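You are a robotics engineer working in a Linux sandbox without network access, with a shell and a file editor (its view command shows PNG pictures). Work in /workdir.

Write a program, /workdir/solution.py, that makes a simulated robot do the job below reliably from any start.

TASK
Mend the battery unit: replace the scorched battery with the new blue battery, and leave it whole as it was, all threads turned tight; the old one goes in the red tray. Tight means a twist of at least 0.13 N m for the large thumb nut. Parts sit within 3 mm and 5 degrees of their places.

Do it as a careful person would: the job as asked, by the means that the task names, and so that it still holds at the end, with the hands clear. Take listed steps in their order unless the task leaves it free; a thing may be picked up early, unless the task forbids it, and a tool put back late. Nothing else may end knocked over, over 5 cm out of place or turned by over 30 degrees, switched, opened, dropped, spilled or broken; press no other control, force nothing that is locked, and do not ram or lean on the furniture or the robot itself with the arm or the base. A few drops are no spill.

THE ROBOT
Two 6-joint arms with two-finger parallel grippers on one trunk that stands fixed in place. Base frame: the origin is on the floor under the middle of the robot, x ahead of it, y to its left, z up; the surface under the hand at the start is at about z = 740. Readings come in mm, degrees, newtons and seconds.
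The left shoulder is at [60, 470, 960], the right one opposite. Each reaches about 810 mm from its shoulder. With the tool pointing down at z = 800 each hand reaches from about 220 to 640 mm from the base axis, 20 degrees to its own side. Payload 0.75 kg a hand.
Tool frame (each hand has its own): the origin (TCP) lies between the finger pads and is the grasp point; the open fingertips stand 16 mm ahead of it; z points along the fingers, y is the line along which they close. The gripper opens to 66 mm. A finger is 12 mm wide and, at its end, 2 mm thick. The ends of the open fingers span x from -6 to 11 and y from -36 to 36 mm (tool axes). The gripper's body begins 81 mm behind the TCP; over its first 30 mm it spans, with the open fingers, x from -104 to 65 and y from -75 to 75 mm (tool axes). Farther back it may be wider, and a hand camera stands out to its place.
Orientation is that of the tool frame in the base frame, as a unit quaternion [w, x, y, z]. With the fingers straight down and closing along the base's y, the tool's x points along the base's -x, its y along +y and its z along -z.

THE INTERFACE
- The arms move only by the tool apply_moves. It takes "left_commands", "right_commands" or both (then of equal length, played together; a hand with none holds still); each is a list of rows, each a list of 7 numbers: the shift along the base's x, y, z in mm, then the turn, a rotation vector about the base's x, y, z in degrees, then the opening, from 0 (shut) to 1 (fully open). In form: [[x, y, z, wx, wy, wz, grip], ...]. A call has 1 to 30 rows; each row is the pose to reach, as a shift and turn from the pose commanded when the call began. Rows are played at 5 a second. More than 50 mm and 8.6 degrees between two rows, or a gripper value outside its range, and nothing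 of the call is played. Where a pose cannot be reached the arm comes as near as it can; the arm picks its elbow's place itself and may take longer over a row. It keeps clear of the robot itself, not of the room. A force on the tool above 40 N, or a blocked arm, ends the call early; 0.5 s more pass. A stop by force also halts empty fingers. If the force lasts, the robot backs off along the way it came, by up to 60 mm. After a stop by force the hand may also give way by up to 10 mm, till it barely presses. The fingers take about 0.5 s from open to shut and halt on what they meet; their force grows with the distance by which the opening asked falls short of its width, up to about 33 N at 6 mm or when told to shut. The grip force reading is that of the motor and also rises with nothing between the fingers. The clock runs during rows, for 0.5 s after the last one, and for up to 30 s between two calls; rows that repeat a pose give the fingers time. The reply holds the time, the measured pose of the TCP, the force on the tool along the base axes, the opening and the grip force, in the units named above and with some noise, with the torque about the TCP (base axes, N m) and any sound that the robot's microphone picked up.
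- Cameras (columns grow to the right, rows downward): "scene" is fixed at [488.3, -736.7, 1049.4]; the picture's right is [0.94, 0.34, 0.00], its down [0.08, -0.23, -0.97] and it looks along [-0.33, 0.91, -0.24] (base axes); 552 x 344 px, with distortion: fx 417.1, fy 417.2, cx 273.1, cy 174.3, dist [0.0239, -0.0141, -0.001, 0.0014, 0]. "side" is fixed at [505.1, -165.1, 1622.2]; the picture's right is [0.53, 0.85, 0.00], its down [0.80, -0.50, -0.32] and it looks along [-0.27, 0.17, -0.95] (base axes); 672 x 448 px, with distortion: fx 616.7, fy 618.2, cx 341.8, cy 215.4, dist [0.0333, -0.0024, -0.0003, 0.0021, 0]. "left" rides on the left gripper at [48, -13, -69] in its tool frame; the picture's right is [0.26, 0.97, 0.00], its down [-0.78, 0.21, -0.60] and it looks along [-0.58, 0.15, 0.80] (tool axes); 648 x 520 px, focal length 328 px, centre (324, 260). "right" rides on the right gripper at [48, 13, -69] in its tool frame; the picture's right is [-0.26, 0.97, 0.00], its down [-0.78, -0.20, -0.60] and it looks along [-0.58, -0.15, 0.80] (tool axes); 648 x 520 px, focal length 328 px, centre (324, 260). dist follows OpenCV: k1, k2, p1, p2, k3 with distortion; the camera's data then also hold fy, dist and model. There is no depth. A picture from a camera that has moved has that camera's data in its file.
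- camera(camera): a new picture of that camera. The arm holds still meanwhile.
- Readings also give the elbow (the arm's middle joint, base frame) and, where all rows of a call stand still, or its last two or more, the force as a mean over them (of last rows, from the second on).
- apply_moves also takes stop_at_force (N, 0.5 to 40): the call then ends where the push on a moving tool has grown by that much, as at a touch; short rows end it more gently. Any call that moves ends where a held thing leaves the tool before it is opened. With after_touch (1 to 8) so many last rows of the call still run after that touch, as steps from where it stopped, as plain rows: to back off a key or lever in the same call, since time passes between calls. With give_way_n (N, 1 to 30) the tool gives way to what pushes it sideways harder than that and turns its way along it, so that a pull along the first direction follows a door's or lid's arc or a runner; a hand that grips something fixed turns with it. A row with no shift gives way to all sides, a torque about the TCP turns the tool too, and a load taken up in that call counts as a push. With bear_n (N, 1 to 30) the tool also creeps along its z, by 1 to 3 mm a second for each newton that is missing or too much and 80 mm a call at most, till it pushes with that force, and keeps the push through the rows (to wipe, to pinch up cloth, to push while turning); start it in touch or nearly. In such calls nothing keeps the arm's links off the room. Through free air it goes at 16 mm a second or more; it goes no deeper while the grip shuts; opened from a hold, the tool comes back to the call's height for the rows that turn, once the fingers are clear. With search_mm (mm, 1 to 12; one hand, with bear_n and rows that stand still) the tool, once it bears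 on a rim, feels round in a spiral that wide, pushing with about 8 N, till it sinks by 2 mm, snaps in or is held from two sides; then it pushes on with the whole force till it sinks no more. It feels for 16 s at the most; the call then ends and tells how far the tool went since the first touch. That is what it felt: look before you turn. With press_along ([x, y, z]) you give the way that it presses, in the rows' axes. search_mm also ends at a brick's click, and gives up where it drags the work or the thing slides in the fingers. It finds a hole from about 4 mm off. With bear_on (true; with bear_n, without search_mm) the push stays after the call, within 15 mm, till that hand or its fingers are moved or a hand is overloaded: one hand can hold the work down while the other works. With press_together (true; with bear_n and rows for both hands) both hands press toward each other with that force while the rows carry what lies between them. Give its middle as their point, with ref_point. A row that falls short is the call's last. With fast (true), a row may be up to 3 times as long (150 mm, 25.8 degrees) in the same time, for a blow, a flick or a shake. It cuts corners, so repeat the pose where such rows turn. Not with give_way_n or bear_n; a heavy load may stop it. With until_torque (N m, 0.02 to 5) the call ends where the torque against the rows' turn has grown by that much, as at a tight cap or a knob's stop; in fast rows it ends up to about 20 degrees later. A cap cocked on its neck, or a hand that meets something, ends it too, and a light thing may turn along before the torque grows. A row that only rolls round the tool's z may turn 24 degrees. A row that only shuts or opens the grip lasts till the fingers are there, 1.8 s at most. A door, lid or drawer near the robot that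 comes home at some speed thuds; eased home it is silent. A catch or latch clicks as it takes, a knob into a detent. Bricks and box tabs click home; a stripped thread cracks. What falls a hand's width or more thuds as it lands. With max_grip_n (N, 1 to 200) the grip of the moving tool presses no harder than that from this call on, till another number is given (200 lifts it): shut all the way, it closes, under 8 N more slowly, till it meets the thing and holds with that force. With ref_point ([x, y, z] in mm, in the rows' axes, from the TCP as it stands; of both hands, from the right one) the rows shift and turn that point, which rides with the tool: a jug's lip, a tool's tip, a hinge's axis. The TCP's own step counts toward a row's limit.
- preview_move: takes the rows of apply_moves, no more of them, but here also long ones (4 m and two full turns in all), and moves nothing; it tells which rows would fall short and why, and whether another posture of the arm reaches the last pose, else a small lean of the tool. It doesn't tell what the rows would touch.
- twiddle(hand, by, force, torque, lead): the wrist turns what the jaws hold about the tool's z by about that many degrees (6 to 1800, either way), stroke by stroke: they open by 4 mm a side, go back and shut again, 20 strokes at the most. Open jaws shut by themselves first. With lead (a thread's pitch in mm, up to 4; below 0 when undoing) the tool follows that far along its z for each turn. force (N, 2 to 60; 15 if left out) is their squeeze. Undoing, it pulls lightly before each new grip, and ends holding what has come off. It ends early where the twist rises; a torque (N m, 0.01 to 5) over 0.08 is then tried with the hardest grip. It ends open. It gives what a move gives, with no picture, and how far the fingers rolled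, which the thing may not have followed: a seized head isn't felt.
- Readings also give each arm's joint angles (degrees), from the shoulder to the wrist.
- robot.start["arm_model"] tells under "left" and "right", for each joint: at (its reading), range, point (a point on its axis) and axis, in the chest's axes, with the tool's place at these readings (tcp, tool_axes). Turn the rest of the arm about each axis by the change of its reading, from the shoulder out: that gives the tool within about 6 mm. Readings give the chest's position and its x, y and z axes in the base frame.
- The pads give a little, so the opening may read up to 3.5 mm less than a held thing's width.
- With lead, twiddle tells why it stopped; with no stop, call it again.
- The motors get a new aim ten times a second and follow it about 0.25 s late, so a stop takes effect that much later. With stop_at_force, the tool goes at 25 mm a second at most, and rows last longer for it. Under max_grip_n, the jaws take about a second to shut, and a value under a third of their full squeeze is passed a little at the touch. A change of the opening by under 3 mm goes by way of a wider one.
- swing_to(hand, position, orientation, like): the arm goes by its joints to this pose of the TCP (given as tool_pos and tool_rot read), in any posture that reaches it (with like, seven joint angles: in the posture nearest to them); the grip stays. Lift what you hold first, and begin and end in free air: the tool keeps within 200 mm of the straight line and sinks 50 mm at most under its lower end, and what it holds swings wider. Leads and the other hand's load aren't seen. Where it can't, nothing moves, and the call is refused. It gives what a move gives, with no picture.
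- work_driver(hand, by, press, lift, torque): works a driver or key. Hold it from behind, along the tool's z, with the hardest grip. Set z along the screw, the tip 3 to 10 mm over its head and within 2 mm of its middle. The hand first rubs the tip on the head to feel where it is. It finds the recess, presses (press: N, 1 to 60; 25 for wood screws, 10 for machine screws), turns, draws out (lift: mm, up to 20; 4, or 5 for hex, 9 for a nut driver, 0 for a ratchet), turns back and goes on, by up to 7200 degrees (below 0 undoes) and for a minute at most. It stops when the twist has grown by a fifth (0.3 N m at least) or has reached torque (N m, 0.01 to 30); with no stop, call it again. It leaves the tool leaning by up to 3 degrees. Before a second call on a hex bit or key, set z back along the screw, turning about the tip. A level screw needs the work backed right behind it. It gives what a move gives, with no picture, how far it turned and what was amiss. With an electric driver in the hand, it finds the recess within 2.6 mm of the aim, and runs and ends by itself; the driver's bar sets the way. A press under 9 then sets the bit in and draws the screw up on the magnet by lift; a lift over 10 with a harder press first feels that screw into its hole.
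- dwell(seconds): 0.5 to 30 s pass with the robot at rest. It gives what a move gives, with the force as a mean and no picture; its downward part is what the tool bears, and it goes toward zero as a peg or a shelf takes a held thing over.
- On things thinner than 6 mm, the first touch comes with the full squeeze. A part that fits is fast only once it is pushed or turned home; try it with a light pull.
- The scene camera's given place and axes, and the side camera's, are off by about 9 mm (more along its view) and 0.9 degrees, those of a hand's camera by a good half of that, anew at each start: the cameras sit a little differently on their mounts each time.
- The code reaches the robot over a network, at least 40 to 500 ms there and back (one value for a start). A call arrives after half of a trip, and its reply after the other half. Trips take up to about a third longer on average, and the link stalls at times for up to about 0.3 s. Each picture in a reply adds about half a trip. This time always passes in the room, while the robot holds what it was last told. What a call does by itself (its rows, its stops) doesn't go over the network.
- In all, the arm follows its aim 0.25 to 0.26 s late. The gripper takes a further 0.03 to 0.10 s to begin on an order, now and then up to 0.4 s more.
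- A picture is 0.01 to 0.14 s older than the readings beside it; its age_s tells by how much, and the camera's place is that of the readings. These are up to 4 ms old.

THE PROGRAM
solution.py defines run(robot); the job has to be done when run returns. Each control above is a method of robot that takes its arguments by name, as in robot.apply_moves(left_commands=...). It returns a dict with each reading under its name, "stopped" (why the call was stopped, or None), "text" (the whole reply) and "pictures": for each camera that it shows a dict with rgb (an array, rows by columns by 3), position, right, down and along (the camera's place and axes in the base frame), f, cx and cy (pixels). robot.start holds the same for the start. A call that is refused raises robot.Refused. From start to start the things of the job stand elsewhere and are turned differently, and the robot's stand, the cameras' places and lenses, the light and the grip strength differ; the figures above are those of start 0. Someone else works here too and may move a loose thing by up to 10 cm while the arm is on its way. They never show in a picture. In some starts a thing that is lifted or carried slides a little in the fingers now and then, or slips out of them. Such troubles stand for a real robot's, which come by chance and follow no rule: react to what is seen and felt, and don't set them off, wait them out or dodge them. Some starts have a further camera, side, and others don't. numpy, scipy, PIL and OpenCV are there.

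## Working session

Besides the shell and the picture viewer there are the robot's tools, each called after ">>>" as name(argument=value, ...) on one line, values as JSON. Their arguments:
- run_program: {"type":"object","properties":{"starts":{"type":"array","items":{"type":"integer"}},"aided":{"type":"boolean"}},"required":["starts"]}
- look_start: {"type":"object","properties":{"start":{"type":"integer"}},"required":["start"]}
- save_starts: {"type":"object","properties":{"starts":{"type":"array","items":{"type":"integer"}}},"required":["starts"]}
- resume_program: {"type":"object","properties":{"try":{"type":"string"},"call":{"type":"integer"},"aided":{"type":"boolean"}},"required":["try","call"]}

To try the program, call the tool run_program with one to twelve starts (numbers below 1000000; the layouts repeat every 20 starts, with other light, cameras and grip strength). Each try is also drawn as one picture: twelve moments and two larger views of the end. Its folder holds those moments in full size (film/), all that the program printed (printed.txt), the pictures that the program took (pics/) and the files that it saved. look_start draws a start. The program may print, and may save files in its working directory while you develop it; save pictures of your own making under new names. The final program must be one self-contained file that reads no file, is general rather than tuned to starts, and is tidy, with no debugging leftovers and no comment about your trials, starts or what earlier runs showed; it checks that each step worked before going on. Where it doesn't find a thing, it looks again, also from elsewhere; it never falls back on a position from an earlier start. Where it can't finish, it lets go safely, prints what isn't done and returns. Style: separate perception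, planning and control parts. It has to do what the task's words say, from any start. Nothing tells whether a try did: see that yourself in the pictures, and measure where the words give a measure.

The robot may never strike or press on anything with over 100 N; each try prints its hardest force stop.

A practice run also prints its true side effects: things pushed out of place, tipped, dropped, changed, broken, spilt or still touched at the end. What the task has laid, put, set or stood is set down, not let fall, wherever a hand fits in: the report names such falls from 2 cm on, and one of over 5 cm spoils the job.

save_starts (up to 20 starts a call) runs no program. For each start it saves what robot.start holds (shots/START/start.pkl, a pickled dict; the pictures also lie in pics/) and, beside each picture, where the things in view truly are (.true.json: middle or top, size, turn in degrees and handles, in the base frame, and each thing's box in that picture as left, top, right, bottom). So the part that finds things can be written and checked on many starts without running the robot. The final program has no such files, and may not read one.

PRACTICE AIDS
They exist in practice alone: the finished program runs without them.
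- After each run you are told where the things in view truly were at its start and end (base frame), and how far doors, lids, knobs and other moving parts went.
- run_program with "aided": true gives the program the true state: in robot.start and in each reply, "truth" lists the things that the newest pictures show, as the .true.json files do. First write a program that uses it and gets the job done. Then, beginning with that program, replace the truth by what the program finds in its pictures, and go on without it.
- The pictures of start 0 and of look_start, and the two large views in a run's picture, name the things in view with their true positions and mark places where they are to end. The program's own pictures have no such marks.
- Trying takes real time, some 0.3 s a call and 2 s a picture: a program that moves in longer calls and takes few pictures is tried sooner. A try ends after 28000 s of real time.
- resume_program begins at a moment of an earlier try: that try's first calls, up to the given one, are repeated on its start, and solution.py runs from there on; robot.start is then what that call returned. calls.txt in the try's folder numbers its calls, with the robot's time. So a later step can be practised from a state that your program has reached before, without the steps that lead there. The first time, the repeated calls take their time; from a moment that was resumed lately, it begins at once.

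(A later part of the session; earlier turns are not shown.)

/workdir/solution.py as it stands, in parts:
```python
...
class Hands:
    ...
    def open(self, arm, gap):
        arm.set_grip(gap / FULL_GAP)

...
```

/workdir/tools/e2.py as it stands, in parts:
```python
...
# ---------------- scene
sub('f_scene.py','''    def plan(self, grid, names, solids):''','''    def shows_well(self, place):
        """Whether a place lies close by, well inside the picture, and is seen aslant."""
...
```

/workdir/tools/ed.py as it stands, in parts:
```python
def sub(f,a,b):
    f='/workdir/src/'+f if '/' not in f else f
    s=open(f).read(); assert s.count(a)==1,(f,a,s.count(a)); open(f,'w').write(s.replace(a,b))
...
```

```bash
cd /workdir; cat src/m_thread.py src/n_job.py; cat tests/debug.py tests/drop_t.py tools/drop.sh tools/res.sh tools/build.py
```

```text
class NutTurner:
    """Turns the thumb nut in strokes of the wrist's last joint, with a look before each new grip."""

    SWEEP = 165.0                  # the joint goes this far to either side
    FREE = THREAD_LENGTH - 0.5     # height above its seat at which the nut rests loose on the stud
    STIFFNESS = 0.17               # N m for each degree by which it trails its aim
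    FRICTION = 0.07                # N m that the joint itself takes
    SNUG, FAIR, TIGHT = 0.07, 0.17, 0.25

    def __init__(self, hands):
        self.hands, self.scene, self.nut = hands, hands.scene, hands.scene.nut
        self.thread_left = 0.0     # the nut surely has this far to go to its seat

    def _arm(self):
        return max(self.hands.arms, key=lambda arm: arm.spare_reach(hand_pose(self.nut.pose[:3, 3])))

    def _tool(self, arm, roll, height):
        """The tool so high over the nut's middle, with the last joint at this angle."""
        place = self.nut.pose[:3, 3] + (0, 0, height)
        return hand_pose(place, roll - arm.roll_at(hand_pose(place)))

    def _come_over(self, arm, roll):
        arm.grip = self.hands.planner.grip(self.nut).opening / FULL_GAP
        self.hands.approach(arm, self._tool(arm, 0.9 * roll, 65))
        self.hands.look(arm, self.scene.case)
        self.hands.move(arm, self._tool(arm, 0.9 * roll, 28), stride=12)
        arm.roll(roll - arm.roll_angle)

    def _upright(self, arm, height):
        return hand_pose(self.nut.pose[:3, 3] + (0, 0, height), yaw_of(arm.tool) + 180)

    def _rise(self, arm):
        """How high the nut stands above its seat."""
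        rise = self.scene.measure_nut(self.hands.look(arm, self.scene.case))
        note('rise', rise)  #dbg
        if rise is None:
            self.nut.lose()
            self.nut.mounted = False
            raise Trouble("the thumb nut isn't on the stud")
        return rise

    def _grip(self, arm):
        """Take hold of the nut and bear on it lightly; returns how the last joint trails in free air."""
        target = self._upright(arm, 13.5)
        self.hands.press(arm, target, stride=5)
        arm.settle(target, (1.2, 1, 2, 1.2, 1.2, 5), 4)
        note('grip', motion(target, arm.tool)[:3])  #dbg
        slack = arm.roll_trail
        arm.set_grip(0, max_grip_n=200)
        if abs(arm.gap - self.hands.planner.grip(self.nut).width) > 4.5:
            raise Trouble("the fingers have missed the thumb nut")
        arm.bear(2)
        return slack

    def _draw_back(self, arm, roll):
        """Let go, and turn the hand back above the nut."""
        self.hands.open(arm, self.hands.planner.grip(self.nut).opening)
        self.hands.move(arm, self._upright(arm, 26), stride=8, wait=1)
        arm.roll(roll - arm.roll_angle)

    def _comes_off(self, arm):
        """Pull lightly on the gripped nut; tells whether it leaves the unit."""
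        before = arm.tool[2, 3]
        arm.pull(7.0)
        note('pull', arm.tool[2, 3] - before)  #dbg
        if arm.tool[2, 3] - before > 3:
            self.scene.track(self.hands.picture(arm), self.scene.case)
            note('pull seen', arm.tool[2, 3] - before)  #dbg
            if arm.tool[2, 3] - before > 3:
                return True
        arm.bear(1)
        return False

    def unscrew(self):
        """Ends with the nut in the hand."""
        arm = self._arm()
        self._come_over(arm, -self.SWEEP)
        undone = self._rise(arm)
        for _ in range(14):
            self._grip(arm)
            start = arm.roll_angle
            arm.roll(self.SWEEP - start)
            undone += THREAD_PITCH * (arm.roll_angle - start) / 360
            over = arm.tool[2, 3] - self.scene.seat(self.nut)[2, 3] - self.FREE
            if undone > THREAD_LENGTH - 0.1 and self._comes_off(arm):
                self.nut.put(level_pose(*arm.tool[:2, 3], arm.tool[2, 3] - over))
                self.nut.attach(arm)
                return self.hands.lift(arm)
            self._draw_back(arm, -self.SWEEP)
            undone = max(undone, self._rise(arm) - 0.3)
        raise Trouble("the thumb nut doesn't come off")

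    def start(self, arm):
        """Set the held nut on the stud and give it its first turn."""
        hands, nut = self.hands, self.nut
        entry = STUD_TOP + BENCH - (self.scene.seat(nut)[2, 3] - NUT_HALF_HEIGHT)
        for aside in hands.ASIDE:
            tool = self.scene.seat(nut) @ inverse(nut.in_hand)
            yaw = self.SWEEP - 8 - arm.roll_at(tool)
            hands.line_up(arm, yaw, entry, aside)
            hands.press(arm, hands.over_seat(nut, yaw, self.FREE - 3.5, aside))
            arm.bear(4)
            note('on stud', self.scene.off_seat(nut, nut.pose)[0])  #dbg
            arm.roll(-self.SWEEP - arm.roll_angle)
            hands.check_hold(arm)
            if not self._comes_off(arm):
                self.thread_left = THREAD_LENGTH - THREAD_PITCH
                nut.put(raised(self.scene.seat(nut), self.thread_left), mounted=True)
                return self._draw_back(arm, self.SWEEP)
            hands.lift(arm)
        raise Trouble("the thumb nut doesn't take the thread")

    def _feel_home(self, arm, slack):
        """Turn on in short steps to the end of the stroke; returns the twist once the nut is tight.
        The twist has to show both in the torque and in how far the last joint trails.  Fingers that
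        slip over the flutes for long at a fair twist can give no more."""
        last, best, slipping = 0.0, 0.0, 0.0
        while arm.roll_angle > 10 - self.SWEEP:
            step = 6.0 if last > self.SNUG or best > self.FAIR else 15.0
            if arm.roll(-step, wait=1):
                if best > self.FAIR:
                    return best
                raise Trouble("the wrist was stopped while it turned the thumb nut")
            now = min(self.STIFFNESS * (slack - arm.roll_trail) - self.FRICTION, arm.reading("ft_torque")[2])
            note('twist %.0f %.2f' % (arm.roll_angle, now), arm.reading('ft_torque')[2], arm.gap) if now > 0.06 or last > 0.06 else 0  #dbg
            last, best = now, max(best, (now + last) / 2)
            slipping += step * (best > self.FAIR)
            if best > self.TIGHT or now > 1.5 * self.TIGHT or slipping > 60:
                arm.roll(now / self.STIFFNESS)
                return max(best, now)
        return None

    def tighten(self):
        """Run the nut down and turn it tight; returns the twist."""
        arm = self._arm()
        if length(arm.tool[:3, 3] - self.nut.pose[:3, 3]) > 40 or arm.roll_angle < self.SWEEP - 10:
            self._come_over(arm, self.SWEEP)
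        for _ in range(16):
            far = min(self.thread_left, self._rise(arm) - 1.2) > 1.3
            self.thread_left -= THREAD_PITCH
            slack = self._grip(arm)
            if far:
                arm.roll(-self.SWEEP - arm.roll_angle)
            else:
                twist = self._feel_home(arm, slack)
                if twist:
                    self._draw_back(arm, arm.roll_angle)
                    if self._rise(arm) < 2.5:
                        return twist
                    raise Trouble("the thumb nut is stuck above the bar")
            self._draw_back(arm, self.SWEEP)
        raise Trouble("the thumb nut doesn't come tight")


# ======================================================================================
# The job
# ======================================================================================

class Job:
    """The steps.  Each starts from wherever the parts are, so it can be taken up again after a mishap."""

    ATTEMPTS = 6

    def __init__(self, robot):
        rig = Rig(robot)
        self.troubles = (Trouble, robot.Refused)
        self.arms = [Arm(rig, side) for side in ("left", "right")]
        self.scene = Scene(self.arms)
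        bench = BenchMap(self.scene)
        self.planner = Planner(self.scene, bench, self.arms)
        self.hands = Hands(rig, self.arms, self.scene, bench, self.planner)
        self.turner = NutTurner(self.hands)
        self.steps = [("look over the bench", self.find_again),
                      ("take off the thumb nut", self.take_off_nut),
                      ("take off the clamp bar", lambda: self.set_aside(self.scene.bar)),
                      ("lay the scorched battery in the tray", self.discard_old),
                      ("put in the new battery", lambda: self.mount(self.scene.new)),
                      ("put on the clamp bar", lambda: self.mount(self.scene.bar)),
                      ("put on the thumb nut", self.put_on_nut),
                      ("turn the thumb nut tight", self.tighten)]

    def fetch(self, part, goals):
        """Get the part into a hand that reaches one of the goals.  On the way it may have to be slid free,
        turned upright or handed on by the bench."""
        for _ in range(6):
            if self.planner.hemmed_in(part):
                self.hands.drag(part)
                continue
            move, relayed = self.planner.next_move(part, goals)
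            if move.arm is None:
                break
            note('fetch', part.name, part.lying, move.arm.side, relayed, round(move.cost), 'roll', move.arm.roll_at(part.pose @ move.grasp).round(), 'tilt', tilt_of(part.pose @ move.grasp))  #dbg
            if not part.holder:
                self.hands.pick(move.arm, part, move.grasp)
            if not relayed:
                return move
            if goals.exact and part.lying == UPSIDE_DOWN:
                self.hands.turn_over(move.arm)
            self.hands.park(part.holder, goals)
        raise Trouble(f"no hand can bring the {part.name} to its place")

    def set_aside(self, part):
        if part.perched and self.planner.hemmed_in(part):
            self.hands.drag(part)
        if part.mounted or part.perched:
            move = self.planner.choose(part, self.planner.parking(part, self.planner.seat(part)))
            if move.arm is None:
                raise Trouble(f"no hand can set the {part.name} aside")
            self.hands.pick(move.arm, part, move.grasp)
        if part.holder:
            self.hands.park(part.holder, self.planner.seat(part))

    def take_off_nut(self):
        if self.scene.nut.mounted:
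            self.turner.unscrew()
        self.set_aside(self.scene.nut)

    def discard_old(self):
        old = self.scene.old
        if not self.scene.in_tray(old):
            self.hands.lay_in_tray(self.fetch(old, self.planner.tray()).arm)
        if not self.scene.in_tray(old):
            raise Trouble("the scorched battery isn't in the tray")

    def mount(self, part):
        if not part.mounted:
            move = self.fetch(part, self.planner.seat(part))
            self.hands.fit_in(move.arm, move.goal)

    def put_on_nut(self):
        nut = self.scene.nut
        if not nut.mounted:
            self.turner.start(self.fetch(nut, self.planner.seat(nut)).arm)

    def tighten(self):
        self.put_on_nut()
        print(f"The thumb nut is tight at about {self.turner.tighten():.2f} N m.")

    def free_hands(self):
        """Set down what is held, and let go of whatever else is between the fingers."""
        for arm in self.arms:
            part = self.scene.held(arm)
            if part:
                self.hands.lift(arm)
                self.hands.park(arm, self.planner.tray() if part is self.scene.old else self.planner.seat(part))
            elif arm.grip == 0:
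                self.hands.open(arm, max(arm.gap + 12, 42))

    def find_again(self):
        hands = self.hands
        for part in self.scene.parts:
            if hands.surveyed and not part.known and part.pose is not None:
                hands.seek(part)
        if not (hands.surveyed and all(part.known for part in self.scene.parts)):
            hands.survey()

    def attempt(self, name, step):
        for attempt in range(self.ATTEMPTS):
            try:
                note('==', name, attempt, 'call', len(self.hands.rig.robot.log) - 1, 't', self.hands.rig.readings['time_s']); snapshot(self)  #dbg
                if attempt:
                    self.free_hands()
                    self.find_again()
                step()
                return True
            except self.troubles as trouble:
                print(f"Trying to {name}: {trouble}.")
        return False

    def finish(self):
        try:
            self.free_hands()
            for arm in self.arms:
                self.hands.rest(arm)
        except self.troubles as trouble:
            print(f"Could not draw the hands back: {trouble}.")

    def do(self):
        left = [name for name, _ in self.steps]
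        for name, step in self.steps:
            if not self.attempt(name, step):
                break
            left.remove(name)
        self.finish()
        print("Not done: " + "; ".join(left) + "." if left else "The battery unit is mended.")


def run(robot):
    Job(robot).do()
import pickle,builtins
NOTES=[]
def _fmt(a):
    if isinstance(a,(float,np.floating)): return '%.2f'%a
    if isinstance(a,tuple): return '('+' '.join(map(_fmt,a))+')'
    return str(a)
def note(*a): NOTES.append(' '.join(map(_fmt,a)))
def print(*a): note('!!',*a); builtins.print(*a)
_PK=('lying','rest','known','mounted','perched','in_hand','sits_well'); _AK=('mount','error','sag','lead','aim','grip')
def snapshot(job):
    r=job.hands.rig.robot; h=job.hands
    S=dict(start={k:v for k,v in getattr(job,'first',r.start).items() if k!='pictures'},arms=[{k:getattr(a,k) for k in _AK} for a in job.arms],
        parts=[({k:getattr(p,k) for k in _PK},p.holder and p.holder.side) for p in job.scene.parts],bare=h.bench.bare,clutter=h.bench.clutter,
        resting=[a.side for a in h.resting],calibrated=[a.side for a in h.calibrated],surveyed=h.surveyed,cov=job.scene.registration.covariance)
    pickle.dump(S,open('snap_%d.pkl'%(len(r.log)-1),'wb'))
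def restore(robot,f):
    S=pickle.load(open(f,'rb')); now=robot.start; robot.start=S['start']; job=Job(robot); job.first=S['start']; h=job.hands; h.rig.readings=now
    A={a.side:a for a in job.arms}
    for a,d in zip(job.arms,S['arms']): a.__dict__.update(d)
    for p,(d,s) in zip(job.scene.parts,S['parts']): p.__dict__.update(d); p.holder=A.get(s)
    h.bench.bare,h.bench.clutter,h.surveyed=S['bare'],S['clutter'],S['surveyed']; h.resting={A[s] for s in S['resting']}; h.calibrated={A[s] for s in S['calibrated']}
    h.bench.front=h.bench.grid[np.argmax(h.bench.bare.mean(1)>0.3*h.bench.bare.mean(1).max()),0,0]
    job.scene.registration.covariance=S['cov']; job.scene.registration.looked_from={a:a.tool for a in job.arms}
    return job
def run(robot):
    job=restore(robot,'/workdir/runs/@RUN/snap_@CALL.pkl'); h=job.hands; sc=job.scene; part=getattr(sc,'@PART'); rng=np.random.default_rng(@SEED)
    key={'nut':'nut','old':'scorch','new':'blue batt','bar':'clamp'}['@PART']
    def true():
        T=[t for t in robot.log[-1][2].get('truth') or [] if key in t['name'] and 'centre' in t and length(np.array(t['centre'])-sc.good.pose[:3,3])>9]
        return (T[0]['centre'],T[0].get('tilt',0)) if T else None
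    ident=Scene.identify
    def identify(self,sight,p,e):
        r=ident(self,sight,p,e); note('VERDICT',p.name,r,p.lying,p.perched,p.pose[:3,3].round(),round(tilt_of(p.pose)),'truth',true(),'call',len(robot.log)-1); return r
    Scene.identify=identify
    if @SEED<0 or @SEED>99:
        def latest():
            for n,k,r in reversed(robot.log):
                T=[t for t in r.get('truth') or [] if key in t['name'] and 'centre' in t] if n=='camera' else []
                if T: return T[0]
        def aided(self,sight,p,e):
            t=latest(); tilt=t.get('tilt',0); p.lying=0 if tilt<45 else 180 if tilt>135 else 90; a=max(abs(tilt-p.lying),1)
            M=[self._match(sight,p,level_pose(*t['centre'],y),(2,2,1,a,a,12)) for l,y in p.ways if l==p.lying]; M=[m for m in M if m]
            note('AIDED',t['centre'],tilt,len(M),'call',len(robot.log)-1)
            return self._take(sight,p,max(M,key=lambda m:m.merit).pose if M else level_pose(*t['centre']))
        Scene.identify=aided
        Scene.hints=lambda self,sights,p,fallen:[(sights[-1],level_pose(*latest()['centre']))]
        insp=Hands.inspect
        def inspect(self,p,e):
            arm,tool=self.planner.close_view(p,e[:3,3]); arm.grip=1.0
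            for a in (120,240):
                t=pose(e[:3,3])@level_pose(0,0,0,a)@inverse(pose(e[:3,3]))@tool
                if abs(arm.roll_at(t))<165 and t[0,3]>240: self.approach(arm,t); self.scene.track(self.picture(arm),self.scene.case)
            return insp(self,p,e)
        Hands.inspect=inspect
    for mode in @MODES:
        def get(): job.fetch(part,job.planner.seat(part))
        if not job.attempt('get',get): break
        arm=part.holder; c=sc.case.pose[:3,3]; side=np.sign(arm.kinematics.shoulder[1])
        try:
            if mode[0]=='i':
                part.lying=UPSIDE_DOWN; h.turn_over(arm); arm=part.holder; h.park(arm,job.planner.seat(part))
            elif mode[0]=='b':
                m=job.planner.choose(part,job.planner.parking(part,job.planner.seat(part))); p=m.goal[:3,3].copy(); p[0]=max(p[0],h.bench.front+100)
                if length(p[:2]-sc.tray.pose[:2,3])<130: p[:2]=c[0]-30,c[1]+170
                h.carry_to(arm,pose(p,part.pose[:3,:3])); h.move(arm,raised(arm.tool,25))
                tilt=float(mode[1:]); ax=np.cross((0,0,1),unit((arm.tool[:3,3]-arm.kinematics.shoulder)*(1,1,0))); h.move(arm,raised(arm.tool,max(tilt-50,0))); h.move(arm,moved(arm.tool,np.r_[0,0,0,-tilt*ax]),stride=8)
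            else:
                dx,dy=eval(mode[1:]); p=carry(sc.case.pose,(dx,dy,0)); h.carry_to(arm,pose(p,part.pose[:3,:3]))
                h.move(arm,raised(arm.tool,max(BENCH+59+part.half[2]-part.pose[2,3],0)))
            h.open(arm,66); h.rig.call('dwell',seconds=1); part.lose(); note('DROPPED',mode,part.pose[:3,3])
            h.move(arm,hand_pose(arm.tool[:3,3]+(0,0,50),yaw_of(arm.tool)+180))
        except job.troubles as t: print(t)
        if not job.attempt('find',job.find_again): break
    else: job.attempt('get',lambda:job.fetch(part,job.planner.seat(part)))
#!/bin/bash
# drop.sh RUN CALL PART SEED MODES
sed "s/@RUN/$1/;s/@CALL/$2/;s/@PART/$3/g;s/@SEED/$4/;s/@MODES/$5/" /workdir/tests/drop_t.py > /workdir/tests/drop.py
cd /workdir; python3 tools/build.py tests/drop.py
#!/bin/bash
# res.sh RUN CALL FIRST LAST: build a program that takes the job up from a snapshot, steps FIRST..LAST
cat > /workdir/tests/res.py <<X
def run(robot):
    job=restore(robot,'/workdir/runs/$1/snap_$2.pkl')
    for name,step in [('again',lambda:(job.free_hands(),job.find_again()))]+job.steps[$3:$4+1]:
        if not job.attempt(name,step): break
X
cd /workdir; python3 tools/build.py tests/res.py
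"""build.py [test file]: solution.py = src + debug helpers (+ test);  build.py final: src alone, without #dbg"""
import sys,glob,re
s=''.join(open(f).read() for f in sorted(glob.glob('/workdir/src/*.py')))
if sys.argv[1:]==['final']:
    s=''.join(l for l in s.splitlines(True) if '#dbg' not in l)
else:
    s+='\n\n'+open('/workdir/tests/debug.py').read()
    if sys.argv[1:]: s+='\n\n'+open(sys.argv[1]).read()
    s+='''

_run=run
def run(robot):
    import sys; sys.path.insert(0,'/workdir/tools')
    from rec import Rec
    np.set_printoptions(precision=2,suppress=True,linewidth=200)
    r=Rec(robot)
    try: _run(r)
    finally: r.save(); open('notes.txt','w').write('\\n'.join(NOTES)+'\\n')
'''
open('/workdir/solution.py','w').write(s)
```

```bash
cd /workdir/tools; sed -i 's|s/@SEED/$4/;|s/@SEED/$4/g;|' drop.sh; cat drop.sh; cat dev.py t1.py last.sh sh.sh crop.py tr.py ed.py; cd ..; python3 tools/build.py; python3 -c "import ast;ast.parse(open('solution.py').read())"
```

```text
#!/bin/bash
# drop.sh RUN CALL PART SEED MODES
sed "s/@RUN/$1/;s/@CALL/$2/;s/@PART/$3/g;s/@SEED/$4/g;s/@MODES/$5/" /workdir/tests/drop_t.py > /workdir/tests/drop.py
cd /workdir; python3 tools/build.py tests/drop.py
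import sys,glob,json,pickle,os
sys.path.insert(0,'/workdir/tools')
import numpy as np, cv2
np.set_printoptions(precision=2,suppress=True,linewidth=220)
from mont import mont
def load_src(g):
    for f in sorted(glob.glob('/workdir/src/*.py')): exec(compile(open(f).read(),f,'exec'),g)
def load_run(run):
    """list of (call number, camera name, picture dict, latest readings, truth)"""
    L=pickle.load(open(run+'/log.pkl','rb'))
    F=[f for f in sorted(glob.glob(run+'/pics/*.png'),key=lambda f:int(os.path.basename(f).split('_')[0])) if not os.path.basename(f).startswith('000_')]
    out=[];last=L[0][2];k=len(F)-sum(len(r.get('pictures') or {}) for n,kw,r in L[1:])
    for i,(n,kw,r) in enumerate(L):
        if 'left_tool_pos' in r: last=r
        if i and r.get('pictures'):
            for c,p in r['pictures'].items():
                p=dict(p); assert F[k].endswith(c+'.png'),(F[k],c); p['rgb']=cv2.imread(F[k])[...,::-1]; p['file']=F[k]; k+=1
                out.append((i,c,p,last,r.get('truth')))
    return L,out
class FakeRobot:
    class Refused(Exception): pass
    def __init__(s,start): s.start=start; s.log=[0]
def replay(g,run):
    """job, and sights of all pictures of a run (arm error zero, mounts from the last snapshot)"""
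    L,P=load_run(run); F=sorted(glob.glob(run+'/snap_*.pkl'),key=lambda f:int(f.split('_')[-1][:-4]))
    job=g['Job'](FakeRobot(pickle.load(open(F[0],'rb'))['start'] if F else L[0][2])); A={a.side:a for a in job.arms}
    if F:
        for a,d in zip(job.arms,pickle.load(open(F[-1],'rb'))['arms']): a.mount=d['mount']
    S={}
    for i,c,p,last,t in P:
        job.hands.rig.readings=last; S[i]=g['Sight'](g['View'](p),A[c]); S[i].file=p['file']; S[i].truth=t
    return job,S,L
def overlay(g,job,sight,parts,im=None):
    im=cv2.imread(sight.file) if im is None else im
    for part in parts:
        o=job.scene._outline(sight,job.scene._placed(part,part.pose))
        for x,y in sight.view.project(g['carry'](g['inverse'](sight.camera),o.points)):
            if 0<=x<2000 and 0<=y<2000: cv2.circle(im,(int(x*16),int(y*16)),12,(0,255,0),-1,cv2.LINE_AA,4)
    return im
from dev import *
g={'note':lambda *a:None}; load_src(g); globals().update({k:v for k,v in g.items() if k[0]!='_'})
ims=[]
def judge(sight,c,show):
    eye=sight.camera[:3,3]; res=[]
    for lying,yaws,h in((0,[0],6),(180,[0],6),(90,range(0,360,30),11.1)):
        best=None
        for yaw in yaws:
            piv=level_pose(c[0],c[1],BENCH+h,yaw); body=piv@pose(rotation=turn((0,lying,0)))
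            def of(shift):
                p=shift@body; return in_sight(nut_outline(carry(inverse(p),eye)).placed(p),eye,sight.fingers)
            f=best_fit(sight.view,sight.camera,of,piv,np.diag(np.square([6,6,2,.5,.5,8 if lying==90 else .01])))
            sc=f.points*f.support-f.surprise**2
            if best is None or sc>best[0]: best=(sc,f,lying,yaw,of(nudged(piv,f.step)@inverse(piv)))
        res.append(best)
    print([(b[2],round(b[0]),round(b[1].support,2),b[1].points) for b in res], b[3]+b[1].step[5] if (b:=res[2]) else 0)
    for b in res if show else []:
        px=sight.view.project(carry(inverse(sight.camera),b[4].points)); m=px.mean(0) if len(px) else np.array([324,260]); r=55
        im=cv2.copyMakeBorder(cv2.imread(sight.file),100,100,100,100,0); u,v=int(m[0])-r,int(m[1])-r
        cr=cv2.resize(im[v+100:v+100+2*r,u+100:u+100+2*r],None,fx=2.5,fy=2.5,interpolation=cv2.INTER_CUBIC)
        for x,y in (px-(u,v)+.5)*2.5: cv2.circle(cr,(int(x),int(y)),1,(0,255,0),-1)
        ims.append(cr)
for run,calls in(('027_start6',(90,96,219,221,223)),('028_start8',(222,224,232)),('028_start9',None),('028_start10',None),('028_start11',None),('028_start12',None)):
    job,S,L=replay(g,'../runs/'+run)
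    for i in calls or S:
        T=[x for x in S[i].truth or [] if 'nut' in x['name'] and 'centre' in x]
        if not T and i!=232: continue
        c=T[0]['centre']
        if c[2]>752 or np.linalg.norm(S[i].camera[:3,3]-c)>240 or (not calls and np.linalg.norm(S[i].tool[:2,3]-c[:2])>25): continue
        print(run,i,T[0].get('tilt'),round(np.linalg.norm(S[i].camera[:3,3]-c)),end=' '); judge(S[i],c,i in(90,221,224,232) and calls)
mont(ims,'../view/a.jpg',6,1)
#!/bin/bash
cd /workdir/tools; R=$(ls ../runs | tail -1); echo $R; ./sh.sh $R | grep -v "^at \|^in hand\|^inspect\|^lookout\|^==\|^down" | sed 's/array//g; s/thumb nut/nut/' | cut -c1-150
#!/bin/bash
# sh.sh run [pattern]: short notes
grep -v "^    fit\|^look\|candidate\|^grip\|^mount\|nut z" /workdir/runs/$1/notes.txt | cut -c1-170 | awk '{ if ($1=="rise"||$1=="twist") {printf "%s;", $0; n=1} else {if(n)print ""; n=0; print} }' | sed 's/;rise/;/g; s/;twist/;/g'
"""crop.py run name call...: crops about the true place of a thing (by the stated camera)"""
from dev import *
L,P=load_run('../runs/'+sys.argv[1]); name=sys.argv[2]; ims=[]
want=list(map(int,sys.argv[3:]))
for i,c,p,l,t in P:
    if want and i not in want: continue
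    T=[x for x in t or [] if name in x['name'] and 'centre' in x]
    if not T: continue
    d=np.array(T[0]['centre'])-p['position']; z=d@p['along']; u=p['f']*(d@p['right'])/z+p['cx']; v=p['f']*(d@p['down'])/z+p['cy']
    r=int(p['f']*(max(T[0]['size'])*0.7+22)/z); im=cv2.copyMakeBorder(cv2.imread(p['file']),300,300,300,300,0)
    if not(0<u<648 and 0<v<520): continue
    cr=cv2.resize(im[int(v)+300-r:int(v)+300+r,int(u)+300-r:int(u)+300+r],(300,300),interpolation=cv2.INTER_CUBIC)
    cv2.putText(cr,'%d z%d t%d'%(i,z,T[0].get('tilt',0)),(5,20),0,0.6,(0,160,0),2); ims.append(cr)
mont(ims[:20],'../view/a.jpg',5,1)
"""tr.py run name: the true track of a thing"""
from dev import *
L=pickle.load(open('../runs/'+sys.argv[1]+'/log.pkl','rb')); last=None
for i,(n,k,r) in enumerate(L):
    if n=='camera':
        for x in r.get('truth') or []:
            if sys.argv[2] in x['name'] and 'centre' in x and (len(sys.argv)<4 or x['centre'][2]<int(sys.argv[3])):
                s=(x['centre'],x.get('tilt',0))
                if s!=last: print(i,'(%d %d %d) t%d'%(*s[0],s[1]),end='; ')
                last=s
print()
def sub(f,a,b):
    f='/workdir/src/'+f if '/' not in f else f
    s=open(f).read(); assert s.count(a)==1,(f,a,s.count(a)); open(f,'w').write(s.replace(a,b))
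def between(f,a,b,new):
    f='/workdir/src/'+f if '/' not in f else f
    s=open(f).read(); assert s.count(a)==1,(f,a,s.count(a)); i=s.index(a); j=s.index(b,i) if b else len(s); open(f,'w').write(s[:i]+new+s[j:])
```

>>> run_program(starts=[14,15,16,17,18], aided=true)

```text
start 14: the program crashed; ended at 38 s after 22 calls; force stops 0; side effects: none; picture: runs/037_start14/film.png
truly, at the start (base frame, mm): blue battery middle [365.0, -56.0, 763.0], turned -90.0 degrees; blue battery middle [336.0, 43.0, 749.0], turned 6.0 degrees; yellow clamp bar middle [365.0, -90.0, 778.0], turned -90.0 degrees; large thumb nut middle [365.0, -90.0, 789.0], turned -90.0 degrees; scorched battery middle [365.0, -124.0, 763.0], turned -90.0 degrees; red tray top [393.0, -262.0, 744.0], turned -92.0 degrees; battery unit case middle [365.0, -90.0, 765.0], turned -90.0 degrees; insulating tape middle [495.0, -10.0, 749.0], turned -90.0 degrees; small screw middle [549.0, 79.0, 756.0], turned 70.0 degrees; red tray middle [393.0, -262.0, 753.0], turned -92.0 degrees; small screw middle [561.0, 121.0, 756.0], turned -24.0 degrees; steel parts dish middle [570.0, 100.0, 761.0], turned -90.0 degrees; small screw middle [581.0, 90.0, 756.0], turned 23.0 degrees; tester's TEST key middle [525.0, 257.0, 764.0], slid to -0.0 (shut 0.0, open 2.0); parts bin middle [590.0, -150.0, 802.0], turned -90.0 degrees; cell tester's contact clip middle [515.0, 283.0, 770.0], turned to -0.0 degrees (shut 0.0, open 100.0)
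truly, at the end (base frame, mm): blue battery middle [365.0, -56.0, 763.0], turned -90.0 degrees; blue battery middle [336.0, 43.0, 749.0], turned 6.0 degrees; yellow clamp bar middle [365.0, -90.0, 778.0], turned -90.0 degrees; large thumb nut middle [365.0, -90.0, 789.0], turned -90.0 degrees; scorched battery middle [365.0, -124.0, 763.0], turned -90.0 degrees; red tray top [393.0, -262.0, 744.0], turned -92.0 degrees; battery unit case middle [365.0, -90.0, 765.0], turned -90.0 degrees; insulating tape middle [495.0, -10.0, 749.0], turned -90.0 degrees; red tray middle [393.0, -262.0, 753.0], turned -92.0 degrees; parts bin middle [590.0, -150.0, 802.0], turned -90.0 degrees; small screw middle [549.0, 79.0, 756.0], turned 70.0 degrees; steel parts dish middle [570.0, 100.0, 761.0], turned -90.0 degrees; small screw middle [581.0, 90.0, 756.0], turned 23.0 degrees; used adapter board middle [645.0, -135.0, 748.0], turned -104.0 degrees; small screw middle [561.0, 121.0, 756.0], turned -24.0 degrees; pencil middle [585.0, -295.0, 744.0], turned 8.0 degrees
truly, parts that move: tester's TEST key slides from 0 (shut) to 2 (open) mm: -0 at the start, -0 to -0 on the way, -0 at the end; cell tester's contact clip turns from 0 (shut) to 100 (open) degrees: -0 at the start, -0 to -0 on the way, -0 at the end
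Traceback (most recent call last):
  File "solution.py", line 2305, in run
    try: _run(r)
         ~~~~^^^
  File "solution.py", line 2270, in run
    Job(robot).do()
    ~~~~~~~~~~~~~^^
  File "solution.py", line 2262, in do
    if not self.attempt(name, step):
           ~~~~~~~~~~~~^^^^^^^^^^^^
  File "solution.py", line 2245, in attempt
    step()
    ~~~~^^
  File "solution.py", line 2196, in take_off_nut
    self.turner.unscrew()
    ~~~~~~~~~~~~~~~~~~~^^
  File "solution.py", line 2059, in unscrew
    undone = self._rise(arm)
  File "solution.py", line 2015, in _rise
    rise = self.scene.measure_nut(self.hands.look(arm, self.scene.case))
  File "solution.py", line 1034, in measure_nut
    seen = self.fit(sight, self.nut, self.nut.pose, (0.3, 0.3, 1.5))
  File "solution.py", line 891, in fit
    match = self._match(sight, part, guess, leeway, learn)
  File "solution.py", line 876, in _match
    doubt = own if part.holder else own + self.registration.doubt(effect)
                                    ~~~~^~~~~~~~~~~~~~~~~~~~~~~~~~~~~~~~~
ValueError: operands could not be broadcast together with shapes (3,3) (6,6)

start 15: the program crashed; ended at 47 s after 24 calls; force stops 0; side effects: none; picture: runs/037_start15/film.png
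truly, at the start (base frame, mm): blue battery middle [315.0, 44.0, 763.0], turned -90.0 degrees; blue battery middle [344.0, 179.0, 749.0], turned -68.0 degrees; yellow clamp bar middle [315.0, 10.0, 778.0], turned -90.0 degrees; large thumb nut middle [315.0, 10.0, 789.0], turned -90.0 degrees; scorched battery middle [315.0, -24.0, 763.0], turned -90.0 degrees; red tray top [303.0, -174.0, 744.0], turned -97.0 degrees; red tray middle [303.0, -174.0, 753.0], turned -97.0 degrees; battery unit case middle [315.0, 10.0, 765.0], turned -90.0 degrees; insulating tape middle [445.0, 90.0, 749.0], turned -90.0 degrees; parts bin middle [540.0, -50.0, 802.0], turned -90.0 degrees; small screw middle [499.0, 179.0, 756.0], turned 70.0 degrees; small screw middle [511.0, 221.0, 756.0], turned -24.0 degrees; steel parts dish middle [520.0, 200.0, 761.0], turned -90.0 degrees; small screw middle [531.0, 190.0, 756.0], turned 23.0 degrees; pencil middle [535.0, -195.0, 744.0], turned 8.0 degrees; tester's TEST key middle [475.0, 357.0, 764.0], slid to -0.0 (shut 0.0, open 2.0)
truly, at the end (base frame, mm): blue battery middle [315.0, 44.0, 763.0], turned -90.0 degrees; blue battery middle [344.0, 179.0, 749.0], turned -68.0 degrees; yellow clamp bar middle [315.0, 10.0, 778.0], turned -90.0 degrees; large thumb nut middle [315.0, 10.0, 789.0], turned -90.0 degrees; scorched battery middle [315.0, -24.0, 763.0], turned -90.0 degrees; red tray top [303.0, -174.0, 744.0], turned -97.0 degrees; battery unit case middle [315.0, 10.0, 765.0], turned -90.0 degrees; insulating tape middle [445.0, 90.0, 749.0], turned -90.0 degrees; red tray middle [303.0, -174.0, 753.0], turned -97.0 degrees; parts bin middle [540.0, -50.0, 802.0], turned -90.0 degrees; red plug middle [351.0,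 -360.0, 746.0], turned -90.0 degrees; red lead middle [265.0, -410.0, 743.0]; steel parts dish middle [520.0, 200.0, 761.0], turned -90.0 degrees; red plug middle [351.0, -460.0, 746.0], turned -90.0 degrees; used adapter board middle [595.0, -35.0, 748.0], turned -104.0 degrees; pencil middle [535.0, -195.0, 744.0], turned 8.0 degrees
truly, parts that move: tester's TEST key slides from 0 (shut) to 2 (open) mm: -0 at the start, -0 to -0 on the way, -0 at the end; cell tester's contact clip turns from 0 (shut) to 100 (open) degrees: -0 at the start, -0 to -0 on the way, -0 at the end
Traceback (most recent call last):
  File "solution.py", line 2305, in run
    try: _run(r)
         ~~~~^^^
  File "solution.py", line 2270, in run
    Job(robot).do()
    ~~~~~~~~~~~~~^^
  File "solution.py", line 2262, in do
    if not self.attempt(name, step):
           ~~~~~~~~~~~~^^^^^^^^^^^^
  File "solution.py", line 2245, in attempt
    step()
    ~~~~^^
  File "solution.py", line 2196, in take_off_nut
    self.turner.unscrew()
    ~~~~~~~~~~~~~~~~~~~^^
  File "solution.py", line 2059, in unscrew
    undone = self._rise(arm)
  File "solution.py", line 2015, in _rise
    rise = self.scene.measure_nut(self.hands.look(arm, self.scene.case))
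  File "solution.py", line 1034, in measure_nut
    seen = self.fit(sight, self.nut, self.nut.pose, (0.3, 0.3, 1.5))
  File "solution.py", line 891, in fit
    match = self._match(sight, part, guess, leeway, learn)
  File "solution.py", line 876, in _match
    doubt = own if part.holder else own + self.registration.doubt(effect)
                                    ~~~~^~~~~~~~~~~~~~~~~~~~~~~~~~~~~~~~~
ValueError: operands could not be broadcast together with shapes (3,3) (6,6)

start 16: the program crashed; ended at 48 s after 24 calls; force stops 0; side effects: none; picture: runs/037_start16/film.png
truly, at the start (base frame, mm): blue battery middle [315.0, 44.0, 763.0], turned -90.0 degrees; blue battery middle [253.0, 198.0, 749.0], turned -156.0 degrees; yellow clamp bar middle [315.0, 10.0, 778.0], turned -90.0 degrees; large thumb nut middle [315.0, 10.0, 789.0], turned -90.0 degrees; scorched battery middle [315.0, -24.0, 763.0], turned -90.0 degrees; red tray top [287.0, -163.0, 744.0], turned -74.0 degrees; battery unit case middle [315.0, 10.0, 765.0], turned -90.0 degrees; insulating tape middle [445.0, 90.0, 749.0], turned -90.0 degrees; red tray middle [287.0, -163.0, 753.0], turned -74.0 degrees; small screw middle [499.0, 179.0, 756.0], turned 70.0 degrees; small screw middle [511.0, 221.0, 756.0], turned -24.0 degrees; steel parts dish middle [520.0, 200.0, 761.0], turned -90.0 degrees; small screw middle [531.0, 190.0, 756.0], turned 23.0 degrees; parts bin middle [540.0, -50.0, 802.0], turned -90.0 degrees; pencil middle [535.0, -195.0, 744.0], turned 8.0 degrees; red plug middle [351.0, -360.0, 746.0], turned -90.0 degrees
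truly, at the end (base frame, mm): blue battery middle [315.0, 44.0, 763.0], turned -90.0 degrees; blue battery middle [253.0, 198.0, 749.0], turned -156.0 degrees; yellow clamp bar middle [315.0, 10.0, 778.0], turned -90.0 degrees; large thumb nut middle [315.0, 10.0, 789.0], turned -90.0 degrees; scorched battery middle [315.0, -24.0, 763.0], turned -90.0 degrees; red tray top [287.0, -163.0, 744.0], turned -74.0 degrees; battery unit case middle [315.0, 10.0, 765.0], turned -90.0 degrees; insulating tape middle [445.0, 90.0, 749.0], turned -90.0 degrees; red tray middle [287.0, -163.0, 753.0], turned -74.0 degrees; parts bin middle [540.0, -50.0, 802.0], turned -90.0 degrees; red plug middle [351.0, -360.0, 746.0], turned -90.0 degrees; red lead middle [265.0, -410.0, 743.0]; red plug middle [351.0, -460.0, 746.0], turned -90.0 degrees; steel parts dish middle [520.0, 200.0, 761.0], turned -90.0 degrees; used adapter board middle [595.0, -35.0, 748.0], turned -104.0 degrees; small screw middle [511.0, 221.0, 756.0], turned -24.0 degrees
truly, parts that move: cell tester's contact clip turns from 0 (shut) to 100 (open) degrees: -0 at the start, -0 to -0 on the way, -0 at the end; tester's TEST key slides from 0 (shut) to 2 (open) mm: -0 at the start, -0 to -0 on the way, -0 at the end
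Traceback (most recent call last):
  File "solution.py", line 2305, in run
    try: _run(r)
         ~~~~^^^
  File "solution.py", line 2270, in run
    Job(robot).do()
    ~~~~~~~~~~~~~^^
  File "solution.py", line 2262, in do
    if not self.attempt(name, step):
           ~~~~~~~~~~~~^^^^^^^^^^^^
  File "solution.py", line 2245, in attempt
    step()
    ~~~~^^
  File "solution.py", line 2196, in take_off_nut
    self.turner.unscrew()
    ~~~~~~~~~~~~~~~~~~~^^
  File "solution.py", line 2059, in unscrew
    undone = self._rise(arm)
  File "solution.py", line 2015, in _rise
    rise = self.scene.measure_nut(self.hands.look(arm, self.scene.case))
  File "solution.py", line 1034, in measure_nut
    seen = self.fit(sight, self.nut, self.nut.pose, (0.3, 0.3, 1.5))
  File "solution.py", line 891, in fit
    match = self._match(sight, part, guess, leeway, learn)
  File "solution.py", line 876, in _match
    doubt = own if part.holder else own + self.registration.doubt(effect)
                                    ~~~~^~~~~~~~~~~~~~~~~~~~~~~~~~~~~~~~~
ValueError: operands could not be broadcast together with shapes (3,3) (6,6)

start 17: the program crashed; ended at 41 s after 24 calls; force stops 0; side effects: none; picture: runs/037_start17/film.png
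truly, at the start (base frame, mm): blue battery middle [365.0, 94.0, 763.0], turned -90.0 degrees; blue battery middle [405.0, 315.0, 749.0], turned 60.0 degrees; yellow clamp bar middle [365.0, 60.0, 778.0], turned -90.0 degrees; large thumb nut middle [365.0, 60.0, 789.0], turned -90.0 degrees; scorched battery middle [365.0, 26.0, 763.0], turned -90.0 degrees; red tray top [354.0, -121.0, 744.0], turned -92.0 degrees; tester's TEST key middle [525.0, 407.0, 764.0], slid to -0.0 (shut 0.0, open 2.0); cell tester's contact clip middle [515.0, 433.0, 770.0], turned to -0.0 degrees (shut 0.0, open 100.0); small screw middle [549.0, 229.0, 756.0], turned 70.0 degrees; small screw middle [561.0, 271.0, 756.0], turned -24.0 degrees; insulating tape middle [495.0, 140.0, 749.0], turned -90.0 degrees; steel parts dish middle [570.0, 250.0, 761.0], turned -90.0 degrees; small screw middle [581.0, 240.0, 756.0], turned 23.0 degrees; red tray middle [354.0, -121.0, 753.0], turned -92.0 degrees; cell tester middle [545.0, 430.0, 754.0], turned -96.0 degrees; battery unit case middle [365.0, 60.0, 765.0], turned -90.0 degrees
truly, at the end (base frame, mm): blue battery middle [365.0, 94.0, 763.0], turned -90.0 degrees; blue battery middle [405.0, 315.0, 749.0], turned 60.0 degrees; yellow clamp bar middle [365.0, 60.0, 778.0], turned -90.0 degrees; large thumb nut middle [365.0, 60.0, 789.0], turned -90.0 degrees; scorched battery middle [365.0, 26.0, 763.0], turned -90.0 degrees; red tray top [354.0, -121.0, 744.0], turned -92.0 degrees; battery unit case middle [365.0, 60.0, 765.0], turned -90.0 degrees; insulating tape middle [495.0, 140.0, 749.0], turned -90.0 degrees; red tray middle [354.0, -121.0, 753.0], turned -92.0 degrees; parts bin middle [590.0, 0.0, 802.0], turned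 -90.0 degrees; red lead middle [315.0, -360.0, 743.0]; red plug middle [401.0, -310.0, 746.0], turned -90.0 degrees; red plug middle [401.0, -410.0, 746.0], turned -90.0 degrees; steel parts dish middle [570.0, 250.0, 761.0], turned -90.0 degrees; used adapter board middle [645.0, 15.0, 748.0], turned -104.0 degrees; white plug middle [400.0, -462.0, 746.0], turned -90.0 degrees
truly, parts that move: tester's TEST key slides from 0 (shut) to 2 (open) mm: -0 at the start, -0 to -0 on the way, -0 at the end; cell tester's contact clip turns from 0 (shut) to 100 (open) degrees: -0 at the start, -0 to -0 on the way, -0 at the end
Traceback (most recent call last):
  File "solution.py", line 2305, in run
    try: _run(r)
         ~~~~^^^
  File "solution.py", line 2270, in run
    Job(robot).do()
    ~~~~~~~~~~~~~^^
  File "solution.py", line 2262, in do
    if not self.attempt(name, step):
           ~~~~~~~~~~~~^^^^^^^^^^^^
  File "solution.py", line 2245, in attempt
    step()
    ~~~~^^
  File "solution.py", line 2196, in take_off_nut
    self.turner.unscrew()
    ~~~~~~~~~~~~~~~~~~~^^
  File "solution.py", line 2059, in unscrew
    undone = self._rise(arm)
  File "solution.py", line 2015, in _rise
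    rise = self.scene.measure_nut(self.hands.look(arm, self.scene.case))
  File "solution.py", line 1034, in measure_nut
    seen = self.fit(sight, self.nut, self.nut.pose, (0.3, 0.3, 1.5))
  File "solution.py", line 891, in fit
    match = self._match(sight, part, guess, leeway, learn)
  File "solution.py", line 876, in _match
    doubt = own if part.holder else own + self.registration.doubt(effect)
                                    ~~~~^~~~~~~~~~~~~~~~~~~~~~~~~~~~~~~~~
ValueError: operands could not be broadcast together with shapes (3,3) (6,6)

start 18: the program crashed; ended at 45 s after 24 calls; force stops 0; side effects: none; picture: runs/037_start18/film.png
truly, at the start (base frame, mm): blue battery middle [415.0, 44.0, 763.0], turned -90.0 degrees; blue battery middle [426.0, 186.0, 749.0], turned -126.0 degrees; yellow clamp bar middle [415.0, 10.0, 778.0], turned -90.0 degrees; large thumb nut middle [415.0, 10.0, 789.0], turned -90.0 degrees; scorched battery middle [415.0, -24.0, 763.0], turned -90.0 degrees; red tray top [382.0, -140.0, 744.0], turned -89.0 degrees; red tray middle [382.0, -140.0, 753.0], turned -89.0 degrees; battery unit case middle [415.0, 10.0, 765.0], turned -90.0 degrees; insulating tape middle [545.0, 90.0, 749.0], turned -90.0 degrees; parts bin middle [640.0, -50.0, 802.0], turned -90.0 degrees; red plug middle [451.0, -360.0, 746.0], turned -90.0 degrees; pencil middle [635.0, -195.0, 744.0], turned 8.0 degrees; red lead middle [365.0, -410.0, 743.0]
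truly, at the end (base frame, mm): blue battery middle [415.0, 44.0, 763.0], turned -90.0 degrees; blue battery middle [426.0, 186.0, 749.0], turned -126.0 degrees; yellow clamp bar middle [415.0, 10.0, 778.0], turned -90.0 degrees; large thumb nut middle [415.0, 10.0, 789.0], turned -90.0 degrees; scorched battery middle [415.0, -24.0, 763.0], turned -90.0 degrees; red tray top [382.0, -140.0, 744.0], turned -89.0 degrees; battery unit case middle [415.0, 10.0, 765.0], turned -90.0 degrees; insulating tape middle [545.0, 90.0, 749.0], turned -90.0 degrees; red tray middle [382.0, -140.0, 753.0], turned -89.0 degrees; parts bin middle [640.0, -50.0, 802.0], turned -90.0 degrees; red lead middle [365.0, -410.0, 743.0]; steel parts dish middle [620.0, 200.0, 761.0], turned -90.0 degrees; red plug middle [451.0, -360.0, 746.0], turned -90.0 degrees; used adapter board middle [695.0, -35.0, 748.0], turned -104.0 degrees; pencil middle [635.0, -195.0, 744.0], turned 8.0 degrees; red plug middle [451.0, -460.0, 746.0], turned -90.0 degrees
truly, parts that move: cell tester's contact clip turns from 0 (shut) to 100 (open) degrees: -0 at the start, -0 to -0 on the way, -0 at the end; tester's TEST key slides from 0 (shut) to 2 (open) mm: -0 at the start, -0 to -0 on the way, -0 at the end
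Traceback (most recent call last):
  File "solution.py", line 2305, in run
    try: _run(r)
         ~~~~^^^
  File "solution.py", line 2270, in run
    Job(robot).do()
    ~~~~~~~~~~~~~^^
  File "solution.py", line 2262, in do
    if not self.attempt(name, step):
           ~~~~~~~~~~~~^^^^^^^^^^^^
  File "solution.py", line 2245, in attempt
    step()
    ~~~~^^
  File "solution.py", line 2196, in take_off_nut
    self.turner.unscrew()
    ~~~~~~~~~~~~~~~~~~~^^
  File "solution.py", line 2059, in unscrew
    undone = self._rise(arm)
  File "solution.py", line 2015, in _rise
    rise = self.scene.measure_nut(self.hands.look(arm, self.scene.case))
  File "solution.py", line 1034, in measure_nut
    seen = self.fit(sight, self.nut, self.nut.pose, (0.3, 0.3, 1.5))
  File "solution.py", line 891, in fit
    match = self._match(sight, part, guess, leeway, learn)
  File "solution.py", line 876, in _match
    doubt = own if part.holder else own + self.registration.doubt(effect)
                                    ~~~~^~~~~~~~~~~~~~~~~~~~~~~~~~~~~~~~~
ValueError: operands could not be broadcast together with shapes (3,3) (6,6)
```

```bash
cd /workdir/tools; grep -n "self.nut" /tmp/src_028/f_scene.py | head -20; grep -n -A12 "^def nut_outline" /tmp/src_028/e_models.py; python3 - <<'E'
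from ed import *
sub('f_scene.py',"(0.3, 0.3, 1.5))","(0.3, 0.3, 1.5, 0.3, 0.3, 0.01))")
E
./drop.sh 028_start9 94 nut 100 "['u30,0','b52','u-25,40','b48','u0,-45','u-42,-10']"
```

```text
116:        self.case, self.bar, self.nut, self.tray = case_part(), bar_part(), nut_part(), tray_part()
120:        self.parts = [self.case, self.tray, self.good, self.old, self.new, self.bar, self.nut]
122:        for part in (self.good, self.old, self.bar, self.nut):
131:                  self.nut: (0, 0, bar + BAR_HALF[2] + NUT_HALF_HEIGHT)}
137:        return between[:3, 3], tilt_of(between), 0.0 if part is self.nut else wrap(yaw_of(between), 180)
175:            for part, p in placed.items() if part is not self.nut or self.case not in placed)
181:        if part is self.nut:    # round, and too small to tell its distance and slant well
189:        support, points = (0.45, 20) if part is self.nut else (0.65, 80 if part is self.case and not learn else 28)
213:        step, half = (1.25, (150, 150)) if part is self.nut else (3.0, (300, 400))
216:        grid = plan_grid(part.pose[:2, 3] if part is self.nut else sight.tool[:2, 3], half, step, top)
217:        yaws = [0] if part is self.nut else range(0, 360 if part is self.case else 180, 10)
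226:        if part is self.nut:
252:            grounds += steps if part is self.nut else steps[:1]
255:        if part is self.nut and self.bar.mounted:
274:        if part is self.nut and not shows_nut(sight.view, inverse(sight.camera) @ seen):
276:        if part is self.nut and self.bar.mounted and length(self.off_seat(part, seen)[0][:2]) < 2.5:
287:            part.put(sight.level(seen, BENCH + ground + part.half[2]) if part is self.nut else seen, perched=True)
302:                if part is self.nut:
311:        seen = self.fit(sight, self.nut, self.nut.pose, (0.3, 0.3, 1.5))
314:        rise = self.off_seat(self.nut, seen)[0][2]
62:def nut_outline(eye):
63-    top = np.array([0, 0, NUT_HALF_HEIGHT * np.sign(eye[2])])
64-    return Outline.joined([ring_outline(top, NUT_RIM, "metal", count=48),
65-                           ring_outline(top, NUT_HOLE, "metal", count=16)])
66-
67-
68-def shows_nut(view, seen):
69-    """Whether the picture has the nut's plain, colourless face around a darker hole at this pose
70-    in the camera's frame."""
71-    rings = [ring_outline(np.array([0, 0, NUT_HALF_HEIGHT]), radius, "metal", count=24).points
72-             for radius in (1.2, 5.5, 7.5, 9.5)]
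73-    colours = view.sample(view.project(carry(seen, rings)))
74-    level = np.log(colours.max(2) + 0.1)
```

>>> resume_program(try="028_start9", call=94, aided=true)

```text
start 9: the program ran to its end; ended at 1042 s after 353 calls; force stops 0; side effects: bu nut is still touched; picture: runs/038_start9/film.png
truly, at the start (base frame, mm): blue battery middle [465.0, -6.0, 763.0], turned -90.0 degrees; blue battery middle [366.0, 151.0, 749.0], turned -40.0 degrees; yellow clamp bar middle [465.0, -40.0, 778.0], turned -90.0 degrees; large thumb nut middle [465.0, -40.0, 789.0], turned -90.0 degrees; scorched battery middle [465.0, -74.0, 763.0], turned -90.0 degrees; red tray top [472.0, -204.0, 744.0], turned -85.0 degrees; battery unit case middle [465.0, -40.0, 765.0], turned -90.0 degrees; insulating tape middle [595.0, 40.0, 749.0], turned -90.0 degrees; red tray middle [472.0, -204.0, 753.0], turned -85.0 degrees; tester's TEST key middle [625.0, 307.0, 764.0], slid to -0.0 (shut 0.0, open 2.0); steel parts dish middle [670.0, 150.0, 761.0], turned -90.0 degrees; cell tester's contact clip middle [615.0, 333.0, 770.0], turned to -0.0 degrees (shut 0.0, open 100.0); cell tester middle [645.0, 330.0, 754.0], turned -96.0 degrees; red lead middle [415.0, -460.0, 743.0]; parts bin middle [690.0, -100.0, 802.0], turned -90.0 degrees; rechargeable cell middle [638.0, 425.0, 742.0], turned -66.0 degrees
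truly, at the end (base frame, mm): blue battery middle [463.0, -8.0, 763.0], turned -90.0 degrees; blue battery middle [366.0, 151.0, 749.0], turned -40.0 degrees; yellow clamp bar middle [463.0, -41.0, 778.0], turned -90.0 degrees; large thumb nut middle [363.0, -63.0, 779.0], turned 135.0 degrees; scorched battery middle [464.0, -76.0, 763.0], turned -89.0 degrees; red tray top [410.0, -204.0, 744.0], turned -95.0 degrees; battery unit case middle [463.0, -41.0, 765.0], turned -90.0 degrees; red tray middle [410.0, -204.0, 753.0], turned -95.0 degrees; insulating tape middle [595.0, 40.0, 749.0], turned -90.0 degrees; parts bin middle [690.0, -100.0, 802.0], turned -90.0 degrees; pencil middle [685.0, -245.0, 744.0], turned 8.0 degrees; steel parts dish middle [670.0, 150.0, 761.0], turned -90.0 degrees; red plug middle [501.0, -410.0, 746.0], turned -90.0 degrees; used adapter board middle [745.0, -85.0, 748.0], turned -104.0 degrees; cell tester's contact clip middle [615.0, 333.0, 770.0], turned to -0.0 degrees (shut 0.0, open 100.0); tester's TEST key middle [625.0, 307.0, 764.0], slid to -0.0 (shut 0.0, open 2.0)
truly, parts that move: tester's TEST key slides from 0 (shut) to 2 (open) mm: -0 at the start, -0 to -0 on the way, -0 at the end; cell tester's contact clip turns from 0 (shut) to 100 (open) degrees: -0 at the start, -0 to -0 on the way, -0 at the end
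```

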